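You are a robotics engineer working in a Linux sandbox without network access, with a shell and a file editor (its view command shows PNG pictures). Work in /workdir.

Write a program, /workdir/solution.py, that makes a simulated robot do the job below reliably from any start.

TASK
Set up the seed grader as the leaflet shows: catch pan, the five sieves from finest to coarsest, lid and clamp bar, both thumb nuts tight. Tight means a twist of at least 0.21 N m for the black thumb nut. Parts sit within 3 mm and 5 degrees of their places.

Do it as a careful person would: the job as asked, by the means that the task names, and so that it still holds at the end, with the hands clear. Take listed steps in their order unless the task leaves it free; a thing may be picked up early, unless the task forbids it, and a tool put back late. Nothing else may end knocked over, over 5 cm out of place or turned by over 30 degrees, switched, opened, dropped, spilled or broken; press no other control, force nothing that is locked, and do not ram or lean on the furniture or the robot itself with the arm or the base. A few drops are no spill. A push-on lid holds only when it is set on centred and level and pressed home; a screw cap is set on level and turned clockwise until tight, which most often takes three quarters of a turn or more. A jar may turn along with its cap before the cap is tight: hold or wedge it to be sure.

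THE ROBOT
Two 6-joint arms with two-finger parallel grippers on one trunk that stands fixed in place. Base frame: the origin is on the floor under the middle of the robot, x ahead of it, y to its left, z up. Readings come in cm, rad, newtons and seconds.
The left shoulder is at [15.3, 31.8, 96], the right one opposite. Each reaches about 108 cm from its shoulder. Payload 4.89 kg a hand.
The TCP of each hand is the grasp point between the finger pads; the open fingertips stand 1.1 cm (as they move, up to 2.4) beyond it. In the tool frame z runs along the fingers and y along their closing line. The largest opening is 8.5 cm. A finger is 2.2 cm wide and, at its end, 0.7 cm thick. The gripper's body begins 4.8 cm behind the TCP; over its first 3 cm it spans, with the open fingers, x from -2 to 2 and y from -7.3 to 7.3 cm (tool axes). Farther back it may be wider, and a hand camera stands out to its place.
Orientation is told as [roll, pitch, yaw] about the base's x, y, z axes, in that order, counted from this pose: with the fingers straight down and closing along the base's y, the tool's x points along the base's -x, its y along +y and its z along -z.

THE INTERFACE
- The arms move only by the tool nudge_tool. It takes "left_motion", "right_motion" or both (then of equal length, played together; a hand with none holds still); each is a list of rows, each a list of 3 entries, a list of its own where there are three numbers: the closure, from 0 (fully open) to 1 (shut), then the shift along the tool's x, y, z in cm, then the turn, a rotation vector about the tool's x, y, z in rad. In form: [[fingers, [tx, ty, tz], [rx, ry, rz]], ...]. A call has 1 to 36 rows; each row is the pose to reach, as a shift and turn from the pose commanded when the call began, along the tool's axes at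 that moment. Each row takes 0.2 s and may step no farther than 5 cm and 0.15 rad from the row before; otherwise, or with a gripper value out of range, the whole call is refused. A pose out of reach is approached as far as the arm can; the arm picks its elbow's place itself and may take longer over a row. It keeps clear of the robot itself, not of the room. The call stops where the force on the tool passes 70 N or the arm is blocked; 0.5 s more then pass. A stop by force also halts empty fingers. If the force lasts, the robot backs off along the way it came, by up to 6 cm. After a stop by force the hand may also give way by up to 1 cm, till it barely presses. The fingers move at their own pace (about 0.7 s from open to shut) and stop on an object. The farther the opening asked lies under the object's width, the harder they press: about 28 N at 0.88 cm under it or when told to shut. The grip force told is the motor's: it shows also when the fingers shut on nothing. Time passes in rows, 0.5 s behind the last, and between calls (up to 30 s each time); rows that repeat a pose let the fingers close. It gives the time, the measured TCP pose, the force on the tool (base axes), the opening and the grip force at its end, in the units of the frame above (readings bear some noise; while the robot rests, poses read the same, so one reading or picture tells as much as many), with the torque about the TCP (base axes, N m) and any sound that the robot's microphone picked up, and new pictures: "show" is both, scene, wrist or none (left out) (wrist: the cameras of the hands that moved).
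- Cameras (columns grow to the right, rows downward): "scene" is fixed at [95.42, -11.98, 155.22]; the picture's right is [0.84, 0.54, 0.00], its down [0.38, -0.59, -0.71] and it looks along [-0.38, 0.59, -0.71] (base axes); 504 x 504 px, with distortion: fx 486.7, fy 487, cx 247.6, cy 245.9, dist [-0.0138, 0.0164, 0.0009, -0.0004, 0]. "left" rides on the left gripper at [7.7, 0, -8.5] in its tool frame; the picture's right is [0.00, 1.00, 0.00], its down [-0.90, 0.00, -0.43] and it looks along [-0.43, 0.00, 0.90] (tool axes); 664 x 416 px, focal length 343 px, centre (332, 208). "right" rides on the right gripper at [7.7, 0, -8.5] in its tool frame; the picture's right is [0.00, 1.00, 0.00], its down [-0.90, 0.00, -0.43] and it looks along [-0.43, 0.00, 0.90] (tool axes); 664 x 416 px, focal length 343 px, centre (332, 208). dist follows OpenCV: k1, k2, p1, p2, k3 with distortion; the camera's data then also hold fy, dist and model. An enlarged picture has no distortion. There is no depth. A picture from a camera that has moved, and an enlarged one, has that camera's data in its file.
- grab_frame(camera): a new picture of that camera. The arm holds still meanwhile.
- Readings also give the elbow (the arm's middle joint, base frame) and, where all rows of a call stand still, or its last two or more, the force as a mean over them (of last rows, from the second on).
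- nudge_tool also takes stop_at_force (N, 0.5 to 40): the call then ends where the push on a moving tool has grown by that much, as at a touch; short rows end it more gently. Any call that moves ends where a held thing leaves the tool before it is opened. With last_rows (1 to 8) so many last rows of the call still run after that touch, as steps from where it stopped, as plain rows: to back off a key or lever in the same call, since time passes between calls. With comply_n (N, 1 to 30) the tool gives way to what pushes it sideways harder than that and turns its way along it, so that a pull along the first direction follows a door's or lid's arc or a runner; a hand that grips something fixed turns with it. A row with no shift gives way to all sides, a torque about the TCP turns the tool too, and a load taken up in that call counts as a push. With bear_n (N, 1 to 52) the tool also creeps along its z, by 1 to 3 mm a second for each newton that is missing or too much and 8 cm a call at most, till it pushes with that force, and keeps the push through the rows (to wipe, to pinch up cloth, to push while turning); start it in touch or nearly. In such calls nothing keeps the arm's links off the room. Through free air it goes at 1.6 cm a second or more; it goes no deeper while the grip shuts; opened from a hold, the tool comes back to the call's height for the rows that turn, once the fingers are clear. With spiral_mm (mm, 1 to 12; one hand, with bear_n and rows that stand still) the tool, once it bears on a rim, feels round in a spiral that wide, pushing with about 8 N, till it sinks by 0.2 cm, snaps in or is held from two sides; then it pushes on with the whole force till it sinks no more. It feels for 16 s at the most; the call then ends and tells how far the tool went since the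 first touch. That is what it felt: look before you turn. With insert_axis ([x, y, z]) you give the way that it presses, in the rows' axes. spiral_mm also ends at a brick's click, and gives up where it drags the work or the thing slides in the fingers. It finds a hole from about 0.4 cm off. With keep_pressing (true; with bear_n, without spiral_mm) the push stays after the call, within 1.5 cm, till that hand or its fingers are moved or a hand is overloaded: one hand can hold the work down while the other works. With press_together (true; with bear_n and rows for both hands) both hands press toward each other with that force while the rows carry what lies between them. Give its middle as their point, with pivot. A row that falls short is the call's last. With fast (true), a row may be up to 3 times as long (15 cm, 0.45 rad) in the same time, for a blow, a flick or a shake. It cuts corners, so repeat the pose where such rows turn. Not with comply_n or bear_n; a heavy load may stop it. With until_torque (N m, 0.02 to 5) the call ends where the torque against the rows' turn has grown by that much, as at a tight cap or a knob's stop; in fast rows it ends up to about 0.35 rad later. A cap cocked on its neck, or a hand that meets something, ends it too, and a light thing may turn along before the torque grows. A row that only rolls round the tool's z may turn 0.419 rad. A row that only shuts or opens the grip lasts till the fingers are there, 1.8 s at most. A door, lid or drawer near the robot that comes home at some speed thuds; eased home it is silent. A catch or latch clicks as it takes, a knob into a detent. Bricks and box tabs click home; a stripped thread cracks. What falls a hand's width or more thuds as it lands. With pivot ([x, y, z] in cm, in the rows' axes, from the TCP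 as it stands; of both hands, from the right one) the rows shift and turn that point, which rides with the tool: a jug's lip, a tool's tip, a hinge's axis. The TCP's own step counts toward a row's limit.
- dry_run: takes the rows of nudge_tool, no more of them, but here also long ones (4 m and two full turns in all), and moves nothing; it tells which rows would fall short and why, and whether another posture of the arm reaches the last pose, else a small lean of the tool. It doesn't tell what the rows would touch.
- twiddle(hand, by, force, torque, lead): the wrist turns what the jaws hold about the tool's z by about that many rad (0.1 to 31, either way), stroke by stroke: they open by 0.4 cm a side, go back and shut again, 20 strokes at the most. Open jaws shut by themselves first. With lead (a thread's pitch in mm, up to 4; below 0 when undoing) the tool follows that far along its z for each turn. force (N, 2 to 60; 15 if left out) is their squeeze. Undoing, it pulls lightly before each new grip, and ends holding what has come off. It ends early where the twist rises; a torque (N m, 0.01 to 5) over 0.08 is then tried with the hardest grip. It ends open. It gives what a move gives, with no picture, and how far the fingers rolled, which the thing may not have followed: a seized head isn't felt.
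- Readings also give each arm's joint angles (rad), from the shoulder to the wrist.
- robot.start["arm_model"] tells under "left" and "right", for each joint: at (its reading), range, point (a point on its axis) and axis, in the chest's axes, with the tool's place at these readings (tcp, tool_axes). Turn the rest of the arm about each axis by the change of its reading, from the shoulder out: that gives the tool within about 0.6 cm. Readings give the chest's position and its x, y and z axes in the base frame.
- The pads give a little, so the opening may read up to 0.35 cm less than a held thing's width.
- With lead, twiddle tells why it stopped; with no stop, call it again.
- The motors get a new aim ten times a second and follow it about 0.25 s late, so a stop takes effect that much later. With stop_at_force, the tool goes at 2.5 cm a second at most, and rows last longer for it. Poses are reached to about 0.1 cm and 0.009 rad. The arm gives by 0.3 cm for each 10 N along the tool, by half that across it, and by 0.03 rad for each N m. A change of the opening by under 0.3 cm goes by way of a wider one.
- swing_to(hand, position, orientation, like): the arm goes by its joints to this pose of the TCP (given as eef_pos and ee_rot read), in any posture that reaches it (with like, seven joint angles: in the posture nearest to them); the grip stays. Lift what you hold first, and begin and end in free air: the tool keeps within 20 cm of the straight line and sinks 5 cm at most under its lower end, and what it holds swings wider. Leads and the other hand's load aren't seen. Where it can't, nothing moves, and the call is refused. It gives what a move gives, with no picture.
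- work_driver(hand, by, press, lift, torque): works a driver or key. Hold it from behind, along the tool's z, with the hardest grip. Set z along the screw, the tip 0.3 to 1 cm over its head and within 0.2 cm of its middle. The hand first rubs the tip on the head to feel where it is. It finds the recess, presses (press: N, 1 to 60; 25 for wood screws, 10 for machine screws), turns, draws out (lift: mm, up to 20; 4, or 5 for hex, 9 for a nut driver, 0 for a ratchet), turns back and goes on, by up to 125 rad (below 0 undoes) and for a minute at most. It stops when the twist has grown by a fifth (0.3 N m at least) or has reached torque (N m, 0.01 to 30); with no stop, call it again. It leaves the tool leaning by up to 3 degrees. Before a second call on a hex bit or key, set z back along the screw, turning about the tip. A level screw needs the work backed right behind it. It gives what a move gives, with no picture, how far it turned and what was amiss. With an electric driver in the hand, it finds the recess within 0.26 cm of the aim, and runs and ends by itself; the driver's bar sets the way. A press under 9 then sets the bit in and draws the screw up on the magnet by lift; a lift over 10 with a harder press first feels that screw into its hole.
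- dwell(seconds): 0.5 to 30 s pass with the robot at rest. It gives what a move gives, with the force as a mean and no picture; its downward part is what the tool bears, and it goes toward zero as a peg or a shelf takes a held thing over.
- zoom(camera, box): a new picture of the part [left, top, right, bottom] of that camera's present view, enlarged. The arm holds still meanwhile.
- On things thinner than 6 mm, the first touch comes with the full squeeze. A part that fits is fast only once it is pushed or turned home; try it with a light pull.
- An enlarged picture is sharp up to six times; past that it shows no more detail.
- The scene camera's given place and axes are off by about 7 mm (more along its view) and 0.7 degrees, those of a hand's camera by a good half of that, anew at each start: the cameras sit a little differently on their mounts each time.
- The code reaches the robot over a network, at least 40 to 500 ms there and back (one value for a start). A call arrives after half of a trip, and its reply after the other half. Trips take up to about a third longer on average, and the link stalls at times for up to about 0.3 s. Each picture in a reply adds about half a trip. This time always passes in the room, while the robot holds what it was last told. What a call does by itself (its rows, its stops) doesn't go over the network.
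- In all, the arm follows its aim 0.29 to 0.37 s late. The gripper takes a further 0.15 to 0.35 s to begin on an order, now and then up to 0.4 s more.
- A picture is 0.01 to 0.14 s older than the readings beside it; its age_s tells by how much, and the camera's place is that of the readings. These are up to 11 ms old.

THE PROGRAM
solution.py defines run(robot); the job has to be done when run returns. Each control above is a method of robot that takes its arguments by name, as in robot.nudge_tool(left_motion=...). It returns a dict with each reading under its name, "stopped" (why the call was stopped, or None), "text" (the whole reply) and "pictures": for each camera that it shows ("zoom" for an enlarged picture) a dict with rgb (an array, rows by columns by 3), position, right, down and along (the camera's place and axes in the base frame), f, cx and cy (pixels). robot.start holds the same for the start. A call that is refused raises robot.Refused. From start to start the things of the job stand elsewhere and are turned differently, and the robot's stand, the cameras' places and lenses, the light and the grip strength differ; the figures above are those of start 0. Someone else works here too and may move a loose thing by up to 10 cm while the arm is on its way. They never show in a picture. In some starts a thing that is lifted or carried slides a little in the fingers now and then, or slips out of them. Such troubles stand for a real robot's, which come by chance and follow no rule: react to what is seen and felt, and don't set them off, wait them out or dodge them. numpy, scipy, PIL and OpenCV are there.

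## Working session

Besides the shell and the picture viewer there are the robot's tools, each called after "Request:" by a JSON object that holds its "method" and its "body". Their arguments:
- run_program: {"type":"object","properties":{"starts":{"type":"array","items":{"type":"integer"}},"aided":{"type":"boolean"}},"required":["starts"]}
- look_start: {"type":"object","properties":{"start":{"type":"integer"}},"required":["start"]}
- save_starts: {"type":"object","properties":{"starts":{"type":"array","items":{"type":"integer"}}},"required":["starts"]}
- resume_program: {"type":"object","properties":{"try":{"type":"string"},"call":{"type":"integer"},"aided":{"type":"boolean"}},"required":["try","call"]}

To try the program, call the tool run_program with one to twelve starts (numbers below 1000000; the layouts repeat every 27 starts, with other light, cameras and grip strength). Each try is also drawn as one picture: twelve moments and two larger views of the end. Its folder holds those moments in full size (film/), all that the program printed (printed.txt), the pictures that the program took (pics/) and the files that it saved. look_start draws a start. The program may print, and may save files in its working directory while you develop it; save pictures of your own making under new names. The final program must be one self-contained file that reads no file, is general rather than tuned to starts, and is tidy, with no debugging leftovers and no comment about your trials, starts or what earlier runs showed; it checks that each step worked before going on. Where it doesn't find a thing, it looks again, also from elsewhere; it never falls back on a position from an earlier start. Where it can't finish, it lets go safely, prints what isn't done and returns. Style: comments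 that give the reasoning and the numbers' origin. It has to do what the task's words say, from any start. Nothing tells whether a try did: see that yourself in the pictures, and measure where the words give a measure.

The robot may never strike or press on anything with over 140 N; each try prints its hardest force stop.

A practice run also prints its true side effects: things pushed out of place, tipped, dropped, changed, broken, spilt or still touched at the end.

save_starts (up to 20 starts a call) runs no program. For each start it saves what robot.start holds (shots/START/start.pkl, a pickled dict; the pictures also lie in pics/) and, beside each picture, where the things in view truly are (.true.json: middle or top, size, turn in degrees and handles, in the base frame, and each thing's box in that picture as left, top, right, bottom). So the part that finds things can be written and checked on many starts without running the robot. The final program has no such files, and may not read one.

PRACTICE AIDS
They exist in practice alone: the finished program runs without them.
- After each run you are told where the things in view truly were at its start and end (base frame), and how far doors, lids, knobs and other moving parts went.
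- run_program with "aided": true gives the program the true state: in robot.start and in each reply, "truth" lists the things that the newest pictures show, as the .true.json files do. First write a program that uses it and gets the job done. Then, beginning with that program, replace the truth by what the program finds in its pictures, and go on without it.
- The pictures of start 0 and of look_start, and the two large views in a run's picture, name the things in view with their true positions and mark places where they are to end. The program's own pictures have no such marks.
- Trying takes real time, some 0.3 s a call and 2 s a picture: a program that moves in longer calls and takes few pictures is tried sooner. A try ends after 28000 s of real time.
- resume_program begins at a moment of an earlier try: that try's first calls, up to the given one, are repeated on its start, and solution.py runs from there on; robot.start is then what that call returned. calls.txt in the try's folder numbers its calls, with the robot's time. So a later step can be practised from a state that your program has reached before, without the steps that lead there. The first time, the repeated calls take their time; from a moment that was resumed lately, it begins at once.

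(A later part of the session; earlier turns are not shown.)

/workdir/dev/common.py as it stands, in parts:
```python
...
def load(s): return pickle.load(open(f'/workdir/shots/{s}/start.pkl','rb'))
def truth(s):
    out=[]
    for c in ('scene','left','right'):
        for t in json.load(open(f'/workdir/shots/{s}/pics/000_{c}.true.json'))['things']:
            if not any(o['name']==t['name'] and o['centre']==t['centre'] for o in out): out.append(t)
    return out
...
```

```bash
cd /workdir && cat src/50_see.py src/60_find.py
```

```text
# ------------------------------------------------------------------------------------------
# Measuring in pictures: the known edges of a part are laid onto the edges that a picture shows
# ------------------------------------------------------------------------------------------
class View:
    """A picture without distortion, its camera, and what the robot hides of it."""

    def __init__(self, picture, body, mount=np.zeros(6)):
        self.rgb = np.asarray(picture['rgb'], np.float32)
        self.f, self.centre = picture['f'], np.array([picture['cx'], picture['cy']]) - CENTRE_SHIFT
        self.given = np.array([picture[key] for key in ('position', 'right', 'down', 'along')])
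        self.body, self.blurs = body, {}
        self.remount(mount)

    def remount(self, mount):
        """Corrects the camera's given place by a shift and a turn in its own axes."""
        self.eye = self.given[0] + mount[:3] @ self.given[1:]
        self.axes = turned(mount[3:]).T @ self.given[1:]
        self.cover = None

    def depth(self, points):
        return np.maximum((points - self.eye) @ self.axes[2], 0.1)

    def project(self, points):
        across = (points - self.eye) @ self.axes[:2].T
        return self.centre + self.f * across / self.depth(points)[..., None]

    def rays(self, pixels):
        return unit((pixels - self.centre) / self.f @ self.axes[:2] + self.axes[2])

    def shows(self, points):
        """Which of the points lie in the picture and not behind the robot."""
        if self.cover is None:
            self.cover = np.full(self.rgb.shape[:2], 1e3, np.float32)
            depth = self.depth(self.body[:, :3])
            rim = heading(np.arange(12) * np.pi / 6) @ self.axes
            for ball, far in sorted(zip(self.body, depth), key=lambda pair: -pair[1]):
                if far > ball[3] + 1:
                    outline = self.project(ball[:3] + (ball[3] + 0.15) * rim)
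                    cv2.fillConvexPoly(self.cover, outline.astype(np.int32), far - ball[3])
        pixels = np.array(self.project(points), np.float32, ndmin=3)
        cover = cv2.remap(self.cover, pixels, None, cv2.INTER_NEAREST)
        return cover.reshape(points.shape[:-1]) > self.depth(points)

    def sample(self, pixels, blur=0.0):
        """The colours at a table of pixels, from the picture blurred by about that many."""
        level = max(round(2 * np.log2(max(blur, 0.1))), -2)
        if level not in self.blurs:
            self.blurs[level] = cv2.GaussianBlur((self.rgb / 255) ** 2.2, None, 2 ** (level / 2))
        return cv2.remap(self.blurs[level], np.float32(pixels), None, cv2.INTER_LINEAR,
                         borderMode=cv2.BORDER_REPLICATE)


CENTRE_SHIFT = 0.5


def circle(radius, height, count, x=0.0):
    """An edge, as rows of a point and the way it runs there: anticlockwise seen from above."""
    angles = (np.arange(count) + 0.5) * 2 * np.pi / count
    return np.stack([radius * heading(angles) + (x, 0, height), heading(angles + np.pi / 2)], 1)


def line(start, end, count):
    points = np.linspace(start, end, 2 * count + 1)[1::2]
    return np.stack([points, np.tile(unit(points[1] - points[0]), (count, 1))], 1)


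def oblong(half, height, counts):
    corners = [(sx * half[0], sy * half[1], height)
               for sx, sy in ((-1, -1), (1, -1), (1, 1), (-1, 1), (-1, -1))]
    return np.vstack([line(corners[i], corners[i + 1], counts[i % 2]) for i in range(4)])


def facing(edge, eye, sign=1):
    """That part of an edge whose wall faces the eye, or with sign -1 faces away."""
    return edge[sign * dot(np.cross(edge[:, 1], UP), eye - edge[:, 0]) > 0]


def rounded(core, radius, eye):
    """The outline of a rod or a rounded edge, given its core."""
    aside = unit(np.cross(core[:, 1], eye - core[:, 0]))
    return np.stack([core[:, 0] + radius * aside, core[:, 1]], 1)


def edges_of(shape, eye):
    """The edges of a part that show from `eye`, both in the part's own frame."""
    if shape is DISH:
        edges = [circle(3.9, 3.2, 60), circle(3.7, 3.2, 48), facing(circle(3.9, 0.6, 36), eye)]
    elif shape is LID:
        edges = [circle(3.9, 0.8, 60), facing(circle(1.38, 2.3, 36), eye, -1),
                 facing(circle(1.4, 0.9, 36), eye)]
    elif shape is NUT:
        edges = [circle(1.42, 1.9, 36), circle(0.43, 1.9, 20), facing(circle(1.5, 0.6, 20), eye)]
    elif shape is BAR:
        edges = [oblong(BAR_HALF, 1.2, (24, 8))]
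        edges += [circle(0.5, 1.2, 16, x) for x in (-ROD_OFFSET, ROD_OFFSET)]
    else:
        edges = [circle(radius, 5.0, 48) for radius in (3.63, 4.3)]
        core = np.subtract(BASE_HALF, 0.45)
        edges += [rounded(facing(oblong(core, 3.95, (16, 10)), eye, -1), 0.45, eye),
                  rounded(facing(oblong(core, 0.45, (16, 10)), eye), 0.45, eye)]
        for x in (-ROD_OFFSET, ROD_OFFSET):
            foot, neck = (x, 0, 12.0), (x, 0, 22.0)
            edges += [rounded(line(*ends, 8), ROD_RADIUS, eye) for ends in ((foot, neck), (neck, foot))]
            edges += [circle(0.33, ROD_TOP - TABLE, 12, x)]
    return edges


# A part's place and axes as one picture has them.  support: how well the picture bears the
# edges out, 0 for clutter and near 1 at best; points, normals, pixels: the edges as found.
Sighting = namedtuple('Sighting', 'at axes support view points normals pixels group')

# Steps in hue count double: shadows, wood grain and wire mesh change only the brightness.
COLOUR_AXES = np.float32([[1, 1, 1], [2.4, -2.4, 0], [1.4, 1.4, -2.8]]).T / 3
FAINT = 0.06                    # a slope, as a share of the brightness, that counts as half an edge


def trace(view, shape, at, axes):
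    """The edge points in view: in the part's frame, as pixels, and their normals there."""
    groups = edges_of(shape, (view.eye - at) @ axes)
    group = np.concatenate([np.full(len(g), i) for i, g in enumerate(groups)])
    edges = np.vstack(groups)
    seen = view.shows(at + edges[:, 0] @ axes.T)
    local, ways = edges[seen, 0], edges[seen, 1]
    pixels = view.project(at + local @ axes.T)
    along = unit(view.project(at + (local + 0.01 * ways) @ axes.T) - pixels)
    return local, pixels, along[:, ::-1] * (1, -1), seen.mean(), group[seen]


def slopes(view, pixels, normals, offsets, blur):
    """How steeply the colour changes across and along the edges, at offsets across them."""
    centres = pixels[:, None] + offsets[:, None] * normals[:, None]
    across = max(blur, 0.6) * normals[:, None]
    along = 1.5 * across[..., ::-1] * (1, -1)
    a, b, c, d = (view.sample(centres + i * across + j * along, blur) @ COLOUR_AXES
                  for i in (-1, 1) for j in (-1, 1))
    brightness = (a + b + c + d)[..., 0].mean(1, keepdims=True) + 0.1
    return norm(a + b - c - d) / brightness, norm(a - b + c - d) / brightness / 1.5


def agreement(across, along):
    """1 on a clear edge that runs as it should, -1 on one that crosses it, 0 on none."""
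    return (across ** 2 - along ** 2) / (across ** 2 + along ** 2 + FAINT ** 2)


def fit(view, shape, at, axes, freedoms):
    """Lays a part's edges onto the picture; None if too little of it is in view.

    Each of `freedoms` is a shift and a turn by which the part may lie off `at` and `axes`, either
    way.  All their combinations are tried on ever finer grids, since the nearest edge is often
    the wrong one; least squares then give the last fraction of a pixel.
    """
    freedoms, reach = np.array(freedoms, float), 1.0
    trials = grid(*[np.linspace(-1, 1, 13)] * len(freedoms))
    while True:
        local, pixels, normals, share, group = trace(view, shape, at, axes)
        if share < 0.45:
            return None
        arms = local @ axes.T
        rates = np.stack([dot(view.project(at + arms + 0.01 * (way[:3] + np.cross(way[3:], arms)))
                              - pixels, normals) for way in freedoms], 1) / 0.01
        spacing = reach * np.sqrt((rates ** 2).mean(0)).max() / 6
        if spacing > 0.3:
            step = max(spacing / 2, 0.3)
            index = np.rint(reach * trials @ rates.T / step).astype(int)
            most = abs(index).max()
            merit = agreement(*slopes(view, pixels, normals, step * np.arange(-most, most + 1),
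                                      0.7 * spacing))
            move = reach * trials[merit[np.arange(len(pixels)), index + most].sum(1).argmax()]
        else:
            offsets = np.linspace(-1.6, 1.6, 33)
            across, along = slopes(view, pixels, normals, offsets, 0.7)
            peaks = np.arange(len(pixels)), across.argmax(1)
            found, merit = offsets[peaks[1]], agreement(across[peaks], along[peaks])
            good = (abs(found) < 1.55) & (merit > 0.3)
            move = np.zeros(len(freedoms))
            for _ in range(4):
                weighted = rates.T * good * merit / (1 + ((rates @ move - found) / 0.6) ** 2)
                move = np.linalg.solve(weighted @ rates + np.eye(len(move)), weighted @ found)
        at, axes = at + move @ freedoms[:, :3], turned(move @ freedoms[:, 3:]) @ axes
        if spacing <= 0.3:
            support = (merit / (1 + (rates @ move - found) ** 4)).mean()
            return Sighting(at, axes, support, view, local[good], normals[good],
                            (pixels + found[:, None] * normals)[good], group[good])
        reach /= 3


def on_bench(shape, reach):
    """The freedoms of a part that lies flat, somewhere within `reach`."""
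    ways = np.diag([reach, reach, 0, 0, 0, reach / 8])
    return ways[[0, 1, 5] if shape in (BAR, STAND) else [0, 1]]


def place_of(sighting):
    return Place(sighting.at, np.arctan2(sighting.axes[1, 0], sighting.axes[0, 0]))


def reconcile(sightings):
    """The mount of a hand's camera that makes its pictures agree, and the places that follow.

    `sightings` lists, for each name, that thing as seen from different poses of the hand.
    """
    def misfits(values):
        result = [values[:6] / np.repeat([0.4, 0.007], 3)]      # the mount's stated errors
        for view in {seen.view for row in sightings.values() for seen in row}:
            view.remount(values[:6])
        for row, (x, y, yaw) in zip(sightings.values(), values[6:].reshape(-1, 3)):
            axes = turned(yaw * UP)
            result.append([yaw / 0.02])
            for seen in row:
                pixels = seen.view.project((x, y, TABLE) + seen.points @ (axes @ row[0].axes).T)
                result.append(dot(pixels - seen.pixels, seen.normals))
        return np.concatenate(result)

    start = np.concatenate([np.zeros(6)] + [(*row[0].at[:2], 0) for row in sightings.values()])
    values = least_squares(misfits, start, x_scale='jac', max_nfev=5).x
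    values = least_squares(misfits, values, x_scale='jac', loss='soft_l1', f_scale=0.4,
                           max_nfev=15).x
    places = {name: Place(np.array([x, y, TABLE]), place_of(row[0]).yaw + yaw)
              for (name, row), (x, y, yaw) in zip(sightings.items(), values[6:].reshape(-1, 3))}
    return values[:6], places, np.median(abs(misfits(values)))


# ------------------------------------------------------------------------------------------
# Finding things in pictures
# ------------------------------------------------------------------------------------------
MAP_STEP = 0.25                 # cm to a pixel of the maps that are searched


def likely_places(view, shape, middle, reach):
    """Places within `reach` of `middle` where the picture has edges like the part's top face.

    The picture is redrawn as a map at the height of that face, where its outline has the same
    size all over.  Edge directions are doubled, so it's all one which side is the brighter.
    """
    height = 0.8 if shape is LID else shape.height
    steps = np.arange(-reach - shape.radius, reach + shape.radius, MAP_STEP)
    points = grid(middle[0] + steps, middle[1] + steps, [TABLE + height])
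    points = points.reshape(len(steps), len(steps), 3)
    blur = 0.4 * MAP_STEP * view.f / norm(view.eye - middle)
    colours = np.sqrt(view.sample(view.project(points), blur)) @ COLOUR_AXES
    dx, dy = (cv2.Sobel(colours, -1, *order) for order in ((0, 1), (1, 0)))
    weight = view.shows(points) / (dot(dx, dx) + dot(dy, dy) + 0.02)
    field = [(dot(dx, dx) - dot(dy, dy)) * weight, 2 * dot(dx, dy) * weight]

    edges = np.vstack(edges_of(shape, 100 * UP))
    edges = edges[abs(edges[:, 0, 2] - height) < 0.1]
    size = int(shape.radius / MAP_STEP) + 2
    yaws = np.radians(np.arange(0, 180, 4 if shape is BAR else 180))
    matches = []
    for yaw in yaws:
        at, way = (edges @ turned(yaw * UP).T).transpose(1, 2, 0)
        cells = tuple(np.rint(at[:2] / MAP_STEP).astype(int) + size)
        matches.append(0)
        for part, values in zip(field, (way[1] ** 2 - way[0] ** 2, -2 * way[0] * way[1])):
            kernel = np.zeros((2 * size + 1,) * 2, np.float32)
            np.add.at(kernel, cells, values / len(edges))
            matches[-1] += cv2.filter2D(part, -1, kernel)
    match, which = np.max(matches, 0), np.argmax(matches, 0)
    peaks = np.argwhere((match == cv2.dilate(match, np.ones((9, 9)))) & (match > 0.45))
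    peaks = sorted(map(tuple, peaks), key=lambda cell: -match[cell])[:5 if shape is STAND else 14]
    turns = np.radians(np.arange(0, 180, 10 if shape is STAND else 180))
    return [Place(points[cell] - height * UP, yaws[which[cell]] + turn)
            for cell in peaks for turn in turns]


def colour_of(seen, radius, height):
    """Median hue (degrees), saturation and brightness on a circle about a part's axis."""
    points = seen.at + circle(radius, height, 36)[:, 0] @ seen.axes.T
    points = points[seen.view.shows(points) | ~seen.view.shows(points).any()]
    colours = seen.view.sample(seen.view.project(points)[None])[0] ** (1 / 2.2) + 1e-3
    brightness = colours.max(1, keepdims=True)
    middle = np.median(colours / brightness, 0) * np.median(brightness)
    return cv2.cvtColor(np.float32([[middle]]), cv2.COLOR_RGB2HSV)[0, 0]


def printed_points(views):
    """Points well above the bench that two of the views share, triangulated from features."""
    sift, features = cv2.SIFT_create(contrastThreshold=0.02), []
    for view in views:
        keys, codes = sift.detectAndCompute(np.uint8(view.rgb.mean(2)), None)
        if len(keys) > 1:
            features.append((view.eye, view.rays(cv2.KeyPoint_convert(keys)), codes))
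    points = []
    for (a, a_rays, a_codes), (b, b_rays, b_codes) in combinations(features, 2):
        for best, second in cv2.BFMatcher().knnMatch(a_codes, b_codes, k=2):
            u, v = a_rays[best.queryIdx], b_rays[best.trainIdx]
            if best.distance < 0.85 * second.distance and u @ v < 0.99 and norm(a - b) > 5:
                s, t = np.linalg.lstsq(np.column_stack([u, -v]), b - a, rcond=None)[0]
                # The cameras' directions are good to about a degree.
                if min(s, t) > 14 and norm(a + s * u - b - t * v) < 0.015 * max(s, t):
                    points.append((t * (a + s * u) + s * (b + t * v)) / (s + t))
    points = np.reshape(points, (-1, 3))
    return points[(points[:, 2] > TABLE + 1) & (points[:, 2] < TABLE + LEAFLET_HEIGHT)]


def find_leaflet(views):
    """A box round the leaflet: the leaning sheet on which most of the points lie, or None."""
    points = printed_points(views) - TABLE * UP
    if len(points) < 25:
        return None
    best = (0,)
    for back in heading(np.radians(np.arange(360))):
        feet = points @ back - points[:, 2] * np.tan(LEAFLET_LEAN)
        votes = np.exp(-(feet - feet[:, None]) ** 2).sum(1)
        if votes.max() > best[0]:
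            best = (votes.max(), back, feet, feet[votes.argmax()])
    votes, back, feet, foot = best
    if votes < 20:
        return None
    along = np.cross(back, UP)
    spread = points[abs(feet - foot) < 1.2] @ along
    middles = np.median(spread) + np.arange(-20, 20.5, 0.5)
    counts = (abs(spread - middles[:, None]) < LEAFLET_WIDTH / 2).sum(1)
    middles = middles[counts >= counts.max() - 1]       # all that the points leave open
    slope = np.cos(LEAFLET_LEAN) * UP + np.sin(LEAFLET_LEAN) * back
    axes = np.column_stack([along, np.cross(slope, along), slope])
    length = LEAFLET_HEIGHT / np.cos(LEAFLET_LEAN)
    # The box reaches from 0.5 cm before the sheet to 14 cm behind it, where its prop stands.
    centre = TABLE * UP + foot * back + axes @ (middles.mean(), 6.75, length / 2)
    return centre, axes, ((LEAFLET_WIDTH + np.ptp(middles)) / 2, 7.25, length / 2 + 0.5)
```

```bash
cd /workdir && cat dev/stub.py dev/data_run.py dev/lib.py dev/data.py; ls runs | tail -60
```

```text
np.set_printoptions(precision=3,suppress=True,linewidth=160)
import time
def rep(h,tag=''):
    l=h.reply
    print(tag,'n',h.robot._n-1,'t',l['time_s'],h.pose,'err',(h.pose-h.aim)[:3],'F',h.read('force'),'T',h.read('wrist_torque'),'gap',h.gap,h.read('finger_force'),(l['stopped'] or '')[30:70],[x for x in l['text'].split('\n') if not x.startswith(('left_','right_','chest','time_s','left joints','right joints','stop','hardest'))])
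def tr(h,name): print('    ',[(t['name'][:6],t['centre'],t['yaw'],t['tilt']) for t in h.reply.get('truth',[]) if name.split()[-1 if 'nut' in name else 0] in t['name']])
def zoom_at(robot,pic,P,half):
    d=np.asarray(P,float)-pic['position']; z=d@pic['along']
    u,v=pic['cx']+pic['f']*(d@pic['right'])/z,pic['cy']+pic['f']*(d@pic['down'])/z; h=half*pic['f']/z
    return robot.zoom(camera='scene',box=[int(max(0,u-h)),int(max(0,v-h)),int(min(504,u+h)),int(min(504,v+h))])
def bench_from_truth(T):
    b=Bench()
    for t in T:
        n=t['name']; p=Place(np.array([*t['centre'][:2],TABLE]),np.radians(t['yaw']))
        if 'lid' in n: n='lid'
        if 'nut' in n: n='second nut' if 'first nut' in b.loose or 'first nut' in b.fitted else 'first nut'
        if 'stand' in n: b.stand=p
        elif n in PARTS:
            if t['foot_top_z'][0]<75: b.loose[n]=p
            else: b.fitted.append(n)
    b.area=cv2.convexHull(np.float32([p.at[:2] for p in [b.stand,*b.loose.values()]]))[:,0].astype(float)
    return b
class Job:
    def __init__(s,robot,T):
        s.robot=robot; s.hands={k:Hand(robot,k) for k in SIDES}; s.bench=bench_from_truth(T); s.home={}
        for k,h in s.hands.items():
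            p=h.aim.copy(); p[:3]=shoulder(k)+42*unit((p[:3]-shoulder(k))*(1,1,0))+16*UP; s.home[k]=p
    def travel(s,h,goal,tool=None,without=()):
        r=s.bench.room(without); toll=s.bench.carrying_toll if tool is not None else (lambda p:np.ones(p.shape[:-1]))
        tool=gripper_balls(h.opening) if tool is None else tool
        cl=lambda p:r.clearance(h.side,p,tool); t=time.process_time()
        goal=goal.copy(); goal[5]=posture(h.side,goal).yaw[0]
        a=way_out(cl,h.aim); b=way_out(cl,goal); assert a and b,(cl(h.aim),cl(goal),a,b)
        way=a[1:]+find_way(h.side,cl,a[-1],b[-1],toll)+b[-2::-1]; s.log=[]
        for w in way:
            m=cl(np.vstack([h.aim,between(h.aim,w,1.5,.08)])).min(); s.log.append((round(m,2),round(norm((w-h.aim)[:3]))))
            if m>FREE-0.15: h.glide(w)
            elif h.creep(w,8): rep(h,'BUMP')
    def use(s,side):
        for k,h in s.hands.items():
            if k!=side and norm(h.aim-s.home[k])>1: s.travel(h,s.home[k])
        return s.hands[side]
    def fetch(s,n,force=None):
        b=s.bench; sh=PARTS[n].shape
        for i in range(3):
            grip,spot=b.plan(n,0.25 if i==0 else 1.0) if force is None else (force,None); h=s.use(grip.side)
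            site=b.site_on_stand(n) if spot is None else b.site_on_bench(n,spot); ang=0
            if site.screwed: q,ang=site.stroke(grip)
            else: q=site.pose(grip,h.aim[5])
            p=b.site_on_bench(n,b.loose[n]).pose(grip,q[5])
            s.travel(h,shifted(p,LOOK_LIFT*UP)); h.fingers(open_gap(sh))
            if h.creep(p,8): rep(h,'BUMP pick')
            h.fingers(sh.width-1); h.creep(shifted(p,LOOK_LIFT*UP),8); del b.loose[n]
            s.travel(h,shifted(q,site.lifts[1]*UP),load_balls(sh,grip))
            s.note=(n,grip.side[0],round(np.degrees(grip.pitch)),float(grip.offset),None if spot is None else spot.at[:2].round().tolist(),round(np.degrees(ang)),float(min(x[0] for x in s.log)),len(s.log),sum(x[1] for x in s.log)); s.notes.append(s.note)
            if spot is None: return h,grip,q,ang
            h.creep(shifted(q,-.3*UP),4); h.fingers(open_gap(sh)); b.loose[n]=spot; h.creep(shifted(q,LOOK_LIFT*UP),8)
    notes=[]
import json
CAMERA = np.array([7.7, 0.0, -8.5])
GAZE = np.array([-np.sin(0.3), 0.0, np.cos(0.3)])
def viewpoints(room, side, target, distance, count):
    poses = grid([0], [0], [0], [0], np.radians(np.arange(-30, 51, 10)), np.radians(np.arange(0, 360, 10)))
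    poses[:, :3] = target - tool_axes(poses) @ (CAMERA + distance * GAZE)
    poses = poses[(room.clearance(side, poses, gripper_balls(FULL_GAP)) > OPEN_AIR + 1.5) & (poses[:, 2] > CRUISE)]
    if not len(poses): return []
    poses[:, 5] = posture(side, poses).yaw
    low, high = poses[:, 5].min(), poses[:, 5].max()
    wanted = (low + high) / 2 + min((high - low) / 2, 1.8) * (np.linspace(-1, 1, count) if count > 1 else np.zeros(1))
    return [poses[(abs(poses[:, 5] - yaw) + abs(poses[:, 4])).argmin()] for yaw in wanted]
def run(robot):
    T=list(robot.start['truth']); log=[]
    def merge(new):
        for t in new:
            old=[o for o in T if o['name']==t['name']]
            if 'nut' in t['name'] and len(old)<2 and all(norm(np.array(o['centre'])-t['centre'])>1 for o in old): old=[]
            if old and ('cage' not in t['name'] and 'nozzle' not in t['name']): T.remove(min(old,key=lambda o:norm(np.array(o['centre'])-t['centre'])))
            if t not in T: T.append(t)
    J=Job(robot,T)
    def shot(tag,cam,box=None):
        r=robot.zoom(camera=cam,box=box) if box else robot.grab_frame(camera=cam)
        merge(r['truth']); J.bench=bench_from_truth(T); wall()
        log.append(dict(tag=tag,cam=cam,zoom=bool(box),truth=list(T),seen=r['truth'],poses={k:h.pose.tolist() for k,h in J.hands.items()},gaps={k:h.gap for k,h in J.hands.items()}))
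        json.dump(log,open('log.json','w'))
    def wall():
        a=np.pi/4 if J.bench.stand.at[1]>20 else 0
        J.bench.tall=[(np.array([0,0,87])+116*heading(a),turned(a*UP),(7,50,13.5))]
    wall()
    for k,h in J.hands.items(): h.glide(J.home[k])
    shot('scene','scene')
    for x in (0,224):
        for y in (0,224): shot('tile','scene',[x,y,x+280,y+280])
    main=min(SIDES,key=lambda k:norm(shoulder(k)-J.bench.stand.at))
    for side in [main]+[k for k in SIDES if k!=main]:
        mine=[n for n,p in J.bench.loose.items() if min(SIDES,key=lambda k:norm(shoulder(k)-p.at))==side]
        if not mine: continue
        h=J.use(side)
        for p in viewpoints(J.bench.room(),side,J.bench.stand.at+12*UP,36,3):
            J.travel(h,p); h.rest(3); shot('stand',side)
        for n in sorted(mine,key=lambda n:np.arctan2(*J.bench.loose[n].at[1::-1])):
            sh=PARTS[n].shape
            try:
                grip,spot=J.bench.plan(n,5)
            except Trouble: grip=None
            site=J.bench.site_on_bench(n,J.bench.loose[n])
            if grip is None or grip.side!=side:
                G=grips_for(sh,[side]); grip=G[site.rate(G).argmax()]
            try: p=site.pose(grip,h.aim[5])
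            except Trouble: continue
            J.travel(h,shifted(p,LOOK_LIFT*UP)); h.rest(3); shot(n,side)
import os; os.environ['OMP_NUM_THREADS']=os.environ['OPENBLAS_NUM_THREADS']='1'
import sys; sys.path.insert(0,'/workdir/dev')
from data import *
import time,pickle
exec(''.join(open(f).read() for f in sorted(glob.glob('/workdir/src/*.py'))))
def body_of(poses,gaps):
    out=[]
    for k in SIDES:
        c,r=robot_balls(k,np.array(poses[k]),gripper_balls(round(min(gaps[k],8.5),1))); out.append(np.column_stack([c[0],r]))
    return np.vstack(out)
def view_of(l,mount=np.zeros(6)): return View(pic(l['file']),body_of(l['poses'],l['gaps']),mount)
def things(T):
    out={}
    for t in sorted(T,key=lambda t:t['centre'][1]):
        n=t['name']; p=Place(np.array([*t['centre'][:2],TABLE]),np.radians(t['yaw']))
        if 'lid' in n: n='lid'
        if 'nut' in n: n='second nut' if 'first nut' in out else 'first nut'
        if 'stand' in n: n='stand'
        if n in PARTS or n=='stand': out[n]=p
    return out
def shp(n): return STAND if n=='stand' else PARTS[n].shape
def draw(view,sights,k=2):
    im=cv2.resize(view.rgb.astype(np.uint8),None,fx=k,fy=k,interpolation=cv2.INTER_CUBIC)
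    for n,s in sights:
        for p in s.pixels: cv2.circle(im,tuple(int(round(x)) for x in (p+.5)*k-.5),1,(255,0,255),-1)
        cv2.putText(im,'%s %.2f'%(n[:6],s.support),tuple(int(x*k) for x in view.project(s.at)),0,0.5,(0,255,255),2)
    return im
import json,glob,sys,os,numpy as np
sys.path.insert(0,'/workdir/dev')
from common import pic,save,rect,proj
def dataset(d):
    log=json.load(open(d+'/log.json')); fs=[f for f in sorted(glob.glob(d+'/pics/*.png')) if '/000_' not in f]
    assert len(fs)==len(log),(len(fs),len(log))
    for l,f in zip(log,fs): l['file']=f
    return log
def dirs(): return sorted([d for d in glob.glob('/workdir/runs/*') if os.path.exists(d+'/log.json')],key=lambda d:int(d.split('start')[1]))
003_start5
004_start5
005_start2
006_start2
007_start2
008_start16
009_start16
010_start16
011_start2
012_start12
013_start12
014_start12
015_start12
016_start16
016_start22
016_start24
016_start7
017_start0
017_start1
017_start10
017_start11
017_start12
017_start2
017_start3
017_start4
017_start5
017_start6
017_start8
017_start9
018_start13
018_start15
018_start18
018_start20
018_start21
018_start25
019_start2
```

```bash
cd /workdir && cat dev/common.py dev/tile.py dev/t_det3.py dev/t_int.py dev/t_cal.py; ls runs/017_start0 runs/017_start0/pics | head -70; cat runs/017_start0/printed.txt; cat dev/mech.py dev/mech_run3.py
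```

```text
import pickle,json,numpy as np
def load(s): return pickle.load(open(f'/workdir/shots/{s}/start.pkl','rb'))
def truth(s):
    out=[]
    for c in ('scene','left','right'):
        for t in json.load(open(f'/workdir/shots/{s}/pics/000_{c}.true.json'))['things']:
            if not any(o['name']==t['name'] and o['centre']==t['centre'] for o in out): out.append(t)
    return out
import cv2
def pic(path):
    path=path.replace('.png','')
    d=json.load(open(path+'.json')); d={k:(np.array(v) if isinstance(v,list) else v) for k,v in d.items()}
    d['rgb']=cv2.imread(path+'.png')[...,::-1].copy(); return d
def proj(pic,P):
    d=np.asarray(P,float)-pic['position']; z=d@pic['along']
    return np.stack([pic['cx']+pic['f']*(d@pic['right'])/z,pic['cy']+pic['f']*(d@pic['down'])/z],-1)
def rect(p,o,a,b,ra,rb,k=40,grid=True):
    u=np.arange(ra[0],ra[1],1/k); v=np.arange(rb[0],rb[1],1/k)
    P=np.asarray(o)+u[None,:,None]*np.asarray(a)+v[:,None,None]*np.asarray(b)
    m=proj(p,P).astype(np.float32); im=cv2.remap(p['rgb'],m[...,0],m[...,1],cv2.INTER_CUBIC)
    if grid:
        ov=im.copy()
        for x in range(int(np.ceil(ra[0])),int(ra[1])+1):
            X=int(round((x-ra[0])*k)); cv2.line(ov,(X,0),(X,im.shape[0]),(0,255,255),1)
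        for y in range(int(np.ceil(rb[0])),int(rb[1])+1):
            Y=int(round((y-rb[0])*k)); cv2.line(ov,(0,Y),(im.shape[1],Y),(0,255,255),1)
        im=cv2.addWeighted(im,0.7,ov,0.3,0)
        for x in range(int(np.ceil(ra[0])),int(ra[1])+1): cv2.putText(im,str(x),(int((x-ra[0])*k)+2,12),0,0.4,(255,0,0),1)
        for y in range(int(np.ceil(rb[0])),int(rb[1])+1): cv2.putText(im,str(y),(2,int((y-rb[0])*k)-2),0,0.4,(255,0,0),1)
    return im
def save(path,im): cv2.imwrite(path,im[...,::-1] if im.ndim==3 else im)
import sys,cv2,numpy as np
out=sys.argv[1]; cols=int(sys.argv[2]); fs=sys.argv[3:]
ims=[cv2.imread(f) for f in fs]
h=max(i.shape[0] for i in ims); w=max(i.shape[1] for i in ims)
rows=(len(ims)+cols-1)//cols
m=np.zeros((rows*h,cols*w,3),np.uint8)
for k,im in enumerate(ims):
    r,c=divmod(k,cols); m[r*h:r*h+im.shape[0],c*w:c*w+im.shape[1]]=im
    cv2.putText(m,fs[k].split('/')[-1][:-4],(c*w+4,r*h+14),0,0.45,(255,0,255),1)
cv2.imwrite(out,m)
from lib import *
np.set_printoptions(precision=2,suppress=True,linewidth=200)
R=pickle.load(open('det.pkl','rb')); Q=[0,1,5,50]; seen=set()
for r in R:
    k=(r['d'],r['i'],r['n']); r['ok']=r['same'] and r['dist']<4.5 and k not in seen
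    if r['ok']: seen.add(k)
def crop(r):
    p=pic(dataset(r['d'])[r['i']]['file']); h=int(r['res']*{'nut':3.5,'bar':10,'stand':13}.get(r['sh'],7.5))
    im=cv2.resize(cv2.getRectSubPix(p['rgb'],(2*h,2*h),tuple(map(float,r['px']))),(160,160),interpolation=cv2.INTER_CUBIC)
    cv2.putText(im,'%.2f %.2f %d %.1f'%(r['sup'],r['m'],r['far'],r['dist']),(2,12),0,.42,(255,0,255),1); return im
rows=[]
for sh in ('dish','lid','nut','bar','stand'):
    A=[r for r in R if r['sh']==sh and r['tag']!='close' and r['share']>.8]
    T=sorted([r for r in A if r['ok']],key=lambda r:r['sup']); F=sorted([r for r in A if not r['ok'] and r['dist']>(9 if r['n'] in('stand','clamp bar') else 5)],key=lambda r:-r['sup'])
    print(sh,np.percentile([r['sup'] for r in T],Q),np.percentile([r['m'] for r in T],Q),'maxfar',max(r['far'] for r in T),'dist',np.percentile([r['dist'] for r in T if r['tag']=='tile'],[50,90,100]))
    rows+=[np.hstack([crop(r) for r in X[:12]]) for X in (T,F)]
save('t.png',np.vstack(rows))
from lib import *
from collections import defaultdict
M=pickle.load(open('/workdir/dev/mounts.pkl','rb')); np.set_printoptions(precision=2,suppress=True,linewidth=200)
for (d,side),m in list(M.items())[::2]:
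    L=dataset(d); ls=[l for l in L if l['cam']==side]; V=[view_of(l,m) for l in ls]; S=defaultdict(list)
    for l,v in zip(ls,V):
        for n,p in things(l['truth']).items():
            s=fit(v,shp(n),p.at,turned(p.yaw*UP),on_bench(shp(n),.6))
            if s and s.support>0.35: S[n,*p.at].append(s)
    f0=V[0].f; c0=V[0].centre.copy(); K=list(S)
    def mis(x,mode):
        out=[x[:6]*.1,x[6:10]*.01]; E=x[10+3*len(K):].reshape(-1,6)
        for i,v in enumerate(V):
            v.remount(x[:6]); v.f=f0+x[6]; v.centre=c0+x[7:9]
            if len(E): v.eye=v.eye+E[i,:3]; v.axes=v.axes@turned(E[i,3:]/57.3).T
        out.append(E.ravel()*3)
        if mode!=1: out.append(x[6:10]*1e3)
        for k,(a,b,y) in zip(K,x[10:10+3*len(K)].reshape(-1,3)):
            out.append([y/.02])
            for s in S[k]:
                px=s.view.project((a,b,TABLE)+s.points@(turned(y*UP)@S[k][0].axes).T); q=(px-c0)/f0; px=px+x[9]*q*dot(q,q)[:,None]
                out.append(dot(px-s.pixels,s.normals))
        return np.concatenate(out)
    x0=np.concatenate([m,np.zeros(4)]+[(*k[1:3],0) for k in K])
    for mode in (0,1,2):
        r=least_squares(mis,np.append(x0,np.zeros(6*len(V)*(mode==2))),args=(mode,),x_scale='jac',loss='soft_l1',f_scale=.5,max_nfev=12); x=r.x
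        E=np.array([x[10+3*i:12+3*i]-k[1:3] for i,k in enumerate(K) if len(S[k])>2])
        print(d[-8:],side[0],f0,x[:3],x[3:6]*57.3,x[6:10],'mad %.3f rms %.3f'%(np.median(abs(r.fun)),np.sqrt((E**2).mean())),E.mean(0))
    E=x[10+3*len(K):].reshape(-1,6); print('    ',E[:,2],E.std(0))
from lib import *
from collections import defaultdict
res=defaultdict(list); errs=defaultdict(list); sup=defaultdict(list); mounts={}
for d in dirs():
    L=dataset(d)
    for side in SIDES:
        ls=[l for l in L if l['tag']=='stand' and l['cam']==side]
        if not ls: continue
        t0=time.time(); S=defaultdict(list)
        for l in ls:
            v=view_of(l)
            for n,p in things(l['truth']).items():
                s=fit(v,shp(n),p.at,turned(p.yaw*UP),on_bench(shp(n),1.5))
                if s: sup['far '+n.split()[-1]].append(s.support)
                if s and s.support>0.45: S[n].append(s)
        t1=time.time(); m,P,r=reconcile(S); T=things(ls[-1]['truth']); mounts[d,side]=m
        def note(tag,n,s,at,axes):
            w=at+s.points@axes.T; e=dot(s.pixels-s.view.project(w),s.normals)*s.view.depth(w)/s.view.f
            near=dot((w-at)*(1,1,0),s.view.eye-w)>0
            for g in set(s.group):
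                for nr in (0,1):
                    k=(s.group==g)&(near==nr)
                    if k.sum()>2: res[tag,n.split()[-1],g,nr].append(np.median(e[k]))
        for n in S:
            for s in S[n]: note('far',n,s,P[n].at,turned(P[n].yaw*UP))
        out=[]
        for l in L:
            if l['cam']==side and l['tag'] in PARTS:
                v=view_of(l,m); n=l['tag']; pose=np.array(l['poses'][side]); p=min([p for k,p in things(l['truth']).items() if k.split()[-1]==n.split()[-1]],key=lambda p:norm(p.at-pose[:3]))
                if norm((p.at-pose[:3])[:2])>3.5: continue
                s=fit(v,shp(n),p.at+(.6,-.5,0),turned((p.yaw+.05)*UP),on_bench(shp(n),1.5))
                if s is None: print('none',n); continue
                e=(s.at-p.at)@turned(pose[5]*UP); errs[n.split()[-1]].append(e[:2]); sup['near '+n.split()[-1]].append(s.support); out.append(e[:2]); note('near',n,s,s.at,s.axes)
        P.setdefault('stand',Place(np.zeros(3),0))
        if len(sys.argv)>1: print(d[-8:],side[0],m[:3].round(2),np.degrees(m[3:]).round(2),'r %.2f'%r,'n',sum(map(len,S.values())),'stand',(P['stand'].at-T['stand'].at)[:2].round(2),np.degrees(P['stand'].yaw-T['stand'].yaw).round(1),'close',np.mean(out,0).round(2),'%.1f %.1f'%(t1-t0,time.time()-t1))
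pickle.dump(mounts,open('/workdir/dev/mounts.pkl','wb'))
print('mean mount',np.mean(list(mounts.values()),0),np.std(list(mounts.values()),0))
for k in errs: print(k,np.mean(errs[k],0),np.std(errs[k],0),np.abs(errs[k]).max(0))
for k in sorted(sup): print(k,np.percentile(sup[k],[0,5,25,50,90]).round(2))
last=None
for k in sorted(res):
    if k[:2]!=last: print('\n',*k[:2],end=': '); last=k[:2]
    print('%d%s %.3f'%(k[2],'fn'[k[3]],np.mean(res[k])),end=' | ')
runs/017_start0:
calls.txt
film
film.png
log.json
pics
printed.txt
solution.py

runs/017_start0/pics:
000_left.json
000_left.png
000_right.json
000_right.png
000_scene.json
000_scene.png
004_scene.json
004_scene.png
005_zoom.json
005_zoom.png
006_zoom.json
006_zoom.png
007_zoom.json
007_zoom.png
008_zoom.json
008_zoom.png
011_left.json
011_left.png
014_left.json
014_left.png
017_left.json
017_left.png
020_left.json
020_left.png
022_left.json
022_left.png
025_left.json
025_left.png
027_left.json
027_left.png
030_left.json
030_left.png
034_left.json
034_left.png
037_left.json
037_left.png
039_left.json
039_left.png
043_left.json
043_left.png
047_left.json
047_left.png
np.set_printoptions(precision=3,suppress=True,linewidth=160)
import time
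def rep(h,tag=''):
    l=h.reply
    print(tag,'n',h.robot._n-1,'t',l['time_s'],h.pose,'err',(h.pose-h.aim)[:3],'F',h.read('force'),'T',h.read('wrist_torque'),'gap',h.gap,h.read('finger_force'),(l['stopped'] or '')[30:60],[x for x in l['text'].split('\n') if not x.startswith(('left_','right_','chest','time_s','left joints','right joints','stop','hardest'))])
def tr(h,name): print('    ',[(t['name'][:6],t['centre'],t['yaw'],t['tilt']) for t in h.reply['truth'] if name in t['name']])
def zoom_at(robot,pic,P,half):
    d=np.asarray(P,float)-pic['position']; z=d@pic['along']
    u,v=pic['cx']+pic['f']*(d@pic['right'])/z,pic['cy']+pic['f']*(d@pic['down'])/z; h=half*pic['f']/z
    return robot.zoom(camera='scene',box=[int(max(0,u-h)),int(max(0,v-h)),int(min(504,u+h)),int(min(504,v+h))])
def held_balls(shape,pitch,height):
    if shape is BAR: pts=balls(grid(np.linspace(-7.2,7.2,13),[-.7,.7],[.6]),.7)
    else:
        ring=heading(np.arange(24)*np.pi/12)*(shape.radius-.6)
        pts=balls([ring+UP*z for z in np.linspace(.6,shape.height-.6,2)],.7)
    pts[:,:3]=(pts[:,:3]-UP*height)@tool_axes([0,0,0,0,pitch,0]); return pts
class Job:
    def __init__(s,robot):
        s.robot=robot; s.h=Hand(robot,'left'); s.S=robot.grab_frame(camera='scene'); T=s.S['truth']; s.S=s.S['pictures']['scene']
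        s.T={}
        for t in T:
            n=t['name']; n+= '2' if n in s.T else ''; s.T[n]=t
        st=s.T['seed grader stand']; s.C=np.array(st['centre']); s.a=np.radians(st['yaw']); s.top=RING_TOP
    def room(s,skip=(),stack=True):
        r=Room(); r.add_block(s.C,s.a,BASE_HALF,BASE_TOP-0.5)
        for k in (1,-1): r.add_cylinder(s.C+k*6.2*heading(s.a),0.6,ROD_TOP)
        if stack: r.add_cylinder(s.C,3.9,s.top)
        for n,t in s.T.items():
            if n not in skip and 'stand' not in n and n!='leaflet' and t['foot_top_z'][0]<75: r.add_block(t['centre'],np.radians(t['yaw']),np.array(t['size'][:2])/2*(1 if 'bar' in n else .8),t['foot_top_z'][1])
        return r
    def travel(s,goal,tool,skip=()):
        h=s.h; r=s.room(skip); cl=lambda p:r.clearance(h.side,p,tool); t=time.time()
        goal=goal.copy(); goal[5]=posture(h.side,goal).yaw[0]
        a=way_out(cl,h.aim); b=way_out(cl,goal); way=find_way(h.side,cl,a,b,lambda p:np.ones(p.shape[:-1]))
        if a is not h.aim and h.creep(a,8): rep(h,'BUMP out')
        for w in way: h.glide(w)
        if b is not goal and h.creep(goal,8): rep(h,'BUMP in')
    def best(s,xy,z,yaws,gap,skip,stack=True):
        p=np.array([[xy[0],xy[1],z,0,0,y] for y in yaws]); c=s.room(skip,stack).clearance('left',p,gripper_balls(gap))
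        i=(np.minimum(c,1.5)-0.05*abs(posture('left',p).roll)).argmax(); assert c[i]>0.2; return p[i]
    def fetch(s,n,shape,xy,z):
        h=s.h; t=s.T[n]; H=grip_height(shape,0); gap=min(8.5,shape.width+1.6); Y=np.arange(0,6.28,.05)
        p=s.best(t['centre'],TABLE+H,np.radians(t['yaw'])+np.array([0,np.pi]) if shape is BAR else Y,gap,[n])
        s.travel(shifted(p,5*UP),gripper_balls(8.5)); h.fingers(gap)
        if h.creep(p,8): rep(h,'BUMP pick')
        h.fingers(shape.width-1); rep(h,'grip '+n); s.robot.grab_frame(camera='left')
        h.creep(shifted(p,3*UP),8); del s.T[n]
        q=s.best(xy,z+H,s.a+np.array([0,np.pi]) if shape is BAR else Y,gap,[n],False)
        s.travel(shifted(q,2*UP),np.vstack([gripper_balls(shape.width),held_balls(shape,0,H)]))
        h.creep(shifted(q,0.3*UP),8); return q
def run(robot):
    h=Hand(robot,'left'); h.opening=4.6
    def t(tag): 
        print(tag,h.pose[[2,5]],'aim',h.aim[5].round(3),'F',h.read('force'),'T',h.read('wrist_torque'),h.gap,(h.reply['stopped'] or '')[30:130],[(x['centre'],x['yaw'],x['tilt'],x['foot_top_z'][0]) for x in h.reply['truth'] if ('nut' in x['name'] or 'bar' in x['name'] or 'stand' in x['name']) and x['centre'][2]>80],[x for x in h.reply['text'].split('\n') if not x.startswith(('left_e','left_f','left_j','left_wrist_torque:','right_','chest','time_s','left joints','right joints','stop','hardest'))])
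    robot.grab_frame(camera='scene')
    for k in range(4):
        h.glide(np.append(h.aim[:5],2.5)); h.fingers(2.0); t('grip')
        why=h.play(between(h.aim,h.aim-[0,0,0.07,0,0,3.7],1,0.1),until_torque=0.1); t('turn')
        if why: break
        h.fingers(4.6)
    for i in range(30):
        h.play([h.aim-[0,0,0,0,0,0.04]]*4); t('step')
        if abs(h.read('wrist_torque')[2])>1.5: break
    h.fingers(4.6); t('open')
```

```bash
cd /workdir && python3 dev/tile.py dev/t.png 3 shots/{0,1,16,20,13,18}/pics/000_scene.png 2>&1 | tail -3; python3 -c "
import json
for t in json.load(open('shots/16/pics/000_scene.true.json')): print(t)
"; ls shots/16 shots/16/pics
```

```text
time_s
things
shots/16:
pics
start.pkl

shots/16/pics:
000_left.json
000_left.png
000_left.true.json
000_right.json
000_right.png
000_right.true.json
000_scene.json
000_scene.png
000_scene.true.json
```

View /workdir/dev/t.png

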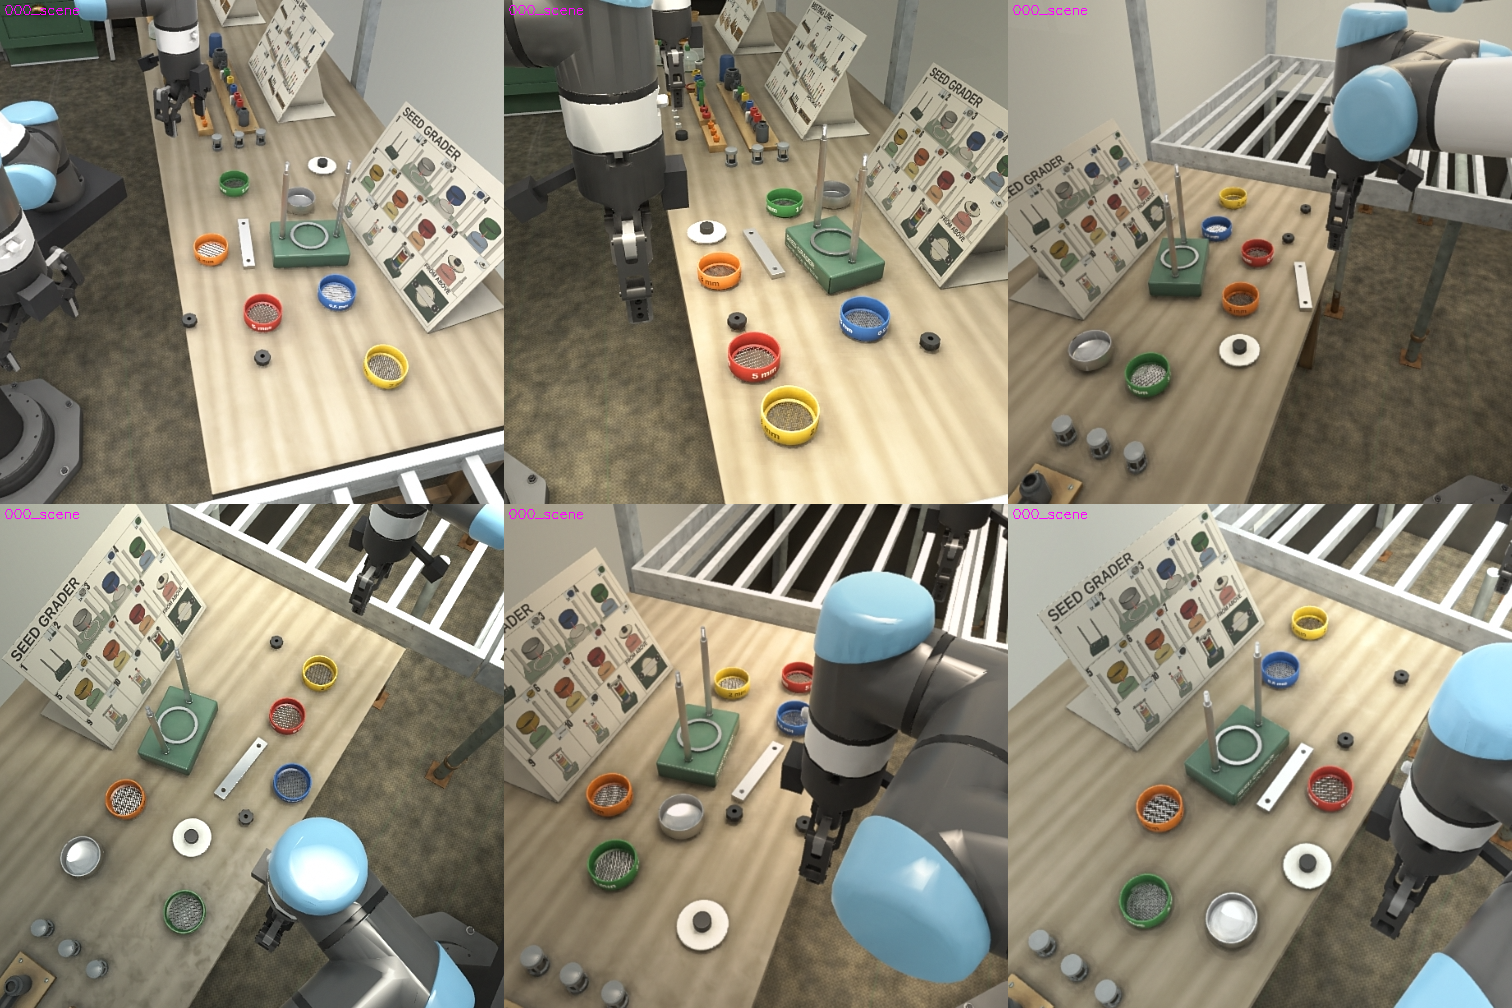

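```bash
cd /workdir && python3 -c "
import sys; sys.path.insert(0,'dev')
from common import *
for t in truth(16): print(t['name'],t['centre'],t['size'],t['yaw'])
from collections import Counter
c=Counter()
for s in range(27):
    T=truth(s)
    S=load(s)
    st=[t for t in T if 'stand' in t['name']]
    oth=[(t['name'],t['centre'],t['size']) for t in T if not any(k in t['name'] for k in ('stand','sieve','pan','lid','bar','nut','leaflet'))]
    print(s,st[0]['centre'] if st else None,st[0]['yaw'] if st else None,len(T),np.round(S['pictures']['scene']['position']),oth)
"
```

```text
seed grader stand [92.2, -5.1, 86.6] [17.0, 11.5, 25.2] 108.0
catch pan [96.7, 22.9, 75.6] [7.8, 7.8, 3.2] -21.0
blue sieve [90.8, -22.8, 75.6] [7.8, 7.8, 3.2] -61.0
green sieve [83.8, 24.1, 75.6] [7.8, 7.8, 3.2] -60.0
yellow sieve [92.7, -38.8, 75.6] [7.8, 7.8, 3.2] 129.0
orange sieve [75.4, -0.1, 75.6] [7.8, 7.8, 3.2] 70.0
red sieve [77.4, -16.7, 75.6] [7.8, 7.8, 3.2] -93.0
white sieve lid [70.8, 12.3, 75.2] [7.8, 7.8, 2.4] 134.0
clamp bar [64.3, -10.3, 74.6] [15.6, 2.6, 1.2] -70.0
black thumb nut [72.3, -26.0, 74.9] [3.2, 3.2, 1.9] 104.0
black thumb nut [71.7, -41.5, 74.9] [3.2, 3.2, 1.9] 81.0
0 [65.4, 62.9, 86.6] -145.0 12 [ 95. -12. 155.] [('grey cage', [24.0, 85.6, 76.1], [3.0, 3.0, 4.3])]
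1 [88.2, -5.0, 86.6] -78.0 15 [ 54. -86. 138.] [('grey cage', [77.5, 38.5, 76.1], [3.0, 3.0, 4.3]), ('grey cage', [84.0, 38.5, 76.1], [3.0, 3.0, 4.3]), ('orange nozzle', [75.5, 48.2, 76.8], [1.6, 1.6, 2.8]), ('grey cage', [90.5, 38.5, 76.1], [3.0, 3.0, 4.3])]
2 [62.1, 50.4, 86.6] 149.0 12 [ 84. -17. 152.] [('grey cage', [27.6, 82.0, 76.1], [3.0, 3.0, 4.3])]
3 [84.9, -8.6, 86.6] -100.0 12 [ 63. -82. 147.] [('grey cage', [77.5, 38.5, 76.1], [3.0, 3.0, 4.3])]
4 [82.5, -13.2, 86.6] -176.0 12 [ 54. -70. 164.] [('grey cage', [77.5, 28.5, 76.1], [3.0, 3.0, 4.3])]
5 [84.6, -13.8, 86.6] 97.0 11 [ 53. -80. 149.] []
6 [88.6, -9.3, 86.6] -95.0 13 [  39. -107.  165.] [('grey cage', [77.5, 38.5, 76.1], [3.0, 3.0, 4.3]), ('grey cage', [84.0, 38.5, 76.1], [3.0, 3.0, 4.3])]
7 [87.2, -7.1, 86.6] -85.0 11 [ 64.  72. 189.] []
8 [86.7, -10.0, 86.6] -96.0 11 [ 60. -69. 154.] []
9 [83.9, -5.4, 86.6] -92.0 11 [ 55.  50. 166.] []
10 [88.6, -4.7, 86.6] -86.0 11 [ 64.  67. 144.] []
11 [87.0, -6.5, 86.6] -68.0 13 [ 40. -56. 167.] [('grey cage', [77.5, 38.5, 76.1], [3.0, 3.0, 4.3]), ('grey cage', [84.0, 38.5, 76.1], [3.0, 3.0, 4.3])]
12 [67.9, 59.7, 86.6] 113.0 16 [ 63.  -7. 164.] [('orange nozzle', [15.8, 91.0, 76.8], [1.6, 1.6, 2.8]), ('grey cage', [24.0, 85.6, 76.1], [3.0, 3.0, 4.3]), ('grey cage', [28.6, 90.2, 76.1], [3.0, 3.0, 4.3]), ('orange nozzle', [12.7, 94.0, 76.8], [1.6, 1.6, 2.8]), ('orange nozzle', [9.7, 97.1, 76.8], [1.6, 1.6, 2.8])]
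13 [91.5, -12.9, 86.6] -84.0 14 [ 58.  48. 149.] [('grey cage', [82.5, 33.5, 76.1], [3.0, 3.0, 4.3]), ('grey cage', [89.0, 33.5, 76.1], [3.0, 3.0, 4.3]), ('orange nozzle', [80.5, 43.2, 76.8], [1.6, 1.6, 2.8])]
14 [85.8, -7.5, 86.6] -89.0 11 [ 52.  47. 159.] []
15 [64.6, 57.1, 86.6] -119.0 16 [ 87. -28. 143.] [('grey cage', [27.6, 82.0, 76.1], [3.0, 3.0, 4.3]), ('grey cage', [32.2, 86.6, 76.1], [3.0, 3.0, 4.3]), ('grey cage', [36.8, 91.2, 76.1], [3.0, 3.0, 4.3]), ('orange nozzle', [19.3, 87.5, 76.8], [1.6, 1.6, 2.8]), ('orange nozzle', [16.2, 90.5, 76.8], [1.6, 1.6, 2.8])]
16 [92.2, -5.1, 86.6] 108.0 11 [ 49.  68. 143.] []
17 [85.4, -10.5, 86.6] 172.0 12 [ 54.  49. 155.] [('grey cage', [77.5, 28.5, 76.1], [3.0, 3.0, 4.3])]
18 [90.0, -5.9, 86.6] -94.0 11 [ 54.  42. 162.] []
19 [88.7, -5.8, 86.6] -83.0 13 [ 63.  61. 150.] [('grey cage', [77.5, 38.5, 76.1], [3.0, 3.0, 4.3]), ('grey cage', [84.0, 38.5, 76.1], [3.0, 3.0, 4.3])]
20 [92.2, -8.2, 86.6] 102.0 11 [ 56.  21. 178.] []
21 [70.1, 50.9, 86.6] 42.0 16 [ 63. -33. 152.] [('grey cage', [34.6, 75.0, 76.1], [3.0, 3.0, 4.3]), ('grey cage', [39.2, 79.6, 76.1], [3.0, 3.0, 4.3]), ('orange nozzle', [26.4, 80.4, 76.8], [1.6, 1.6, 2.8]), ('grey cage', [43.8, 84.2, 76.1], [3.0, 3.0, 4.3]), ('nozzle block', [23.3, 83.4, 75.0], [13.0, 4.5, 2.0])]
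22 [78.0, 50.3, 86.6] -120.0 16 [ 90. -41. 141.] [('grey cage', [34.6, 75.0, 76.1], [3.0, 3.0, 4.3]), ('grey cage', [39.2, 79.5, 76.1], [3.0, 3.0, 4.3]), ('grey cage', [43.8, 84.1, 76.1], [3.0, 3.0, 4.3]), ('orange nozzle', [26.4, 80.4, 76.8], [1.6, 1.6, 2.8]), ('orange nozzle', [23.3, 83.4, 76.8], [1.6, 1.6, 2.8])]
23 [87.0, -7.0, 86.6] -90.0 11 [  49. -108.  161.] []
24 [87.4, -7.5, 86.6] 96.0 12 [ 59.  -4. 180.] [('grey cage', [77.5, 38.5, 76.1], [3.0, 3.0, 4.3])]
25 [88.3, -16.7, 86.6] -164.0 11 [ 44.  60. 144.] []
26 [87.8, -6.7, 86.6] -71.0 11 [ 55.  82. 185.] []
```

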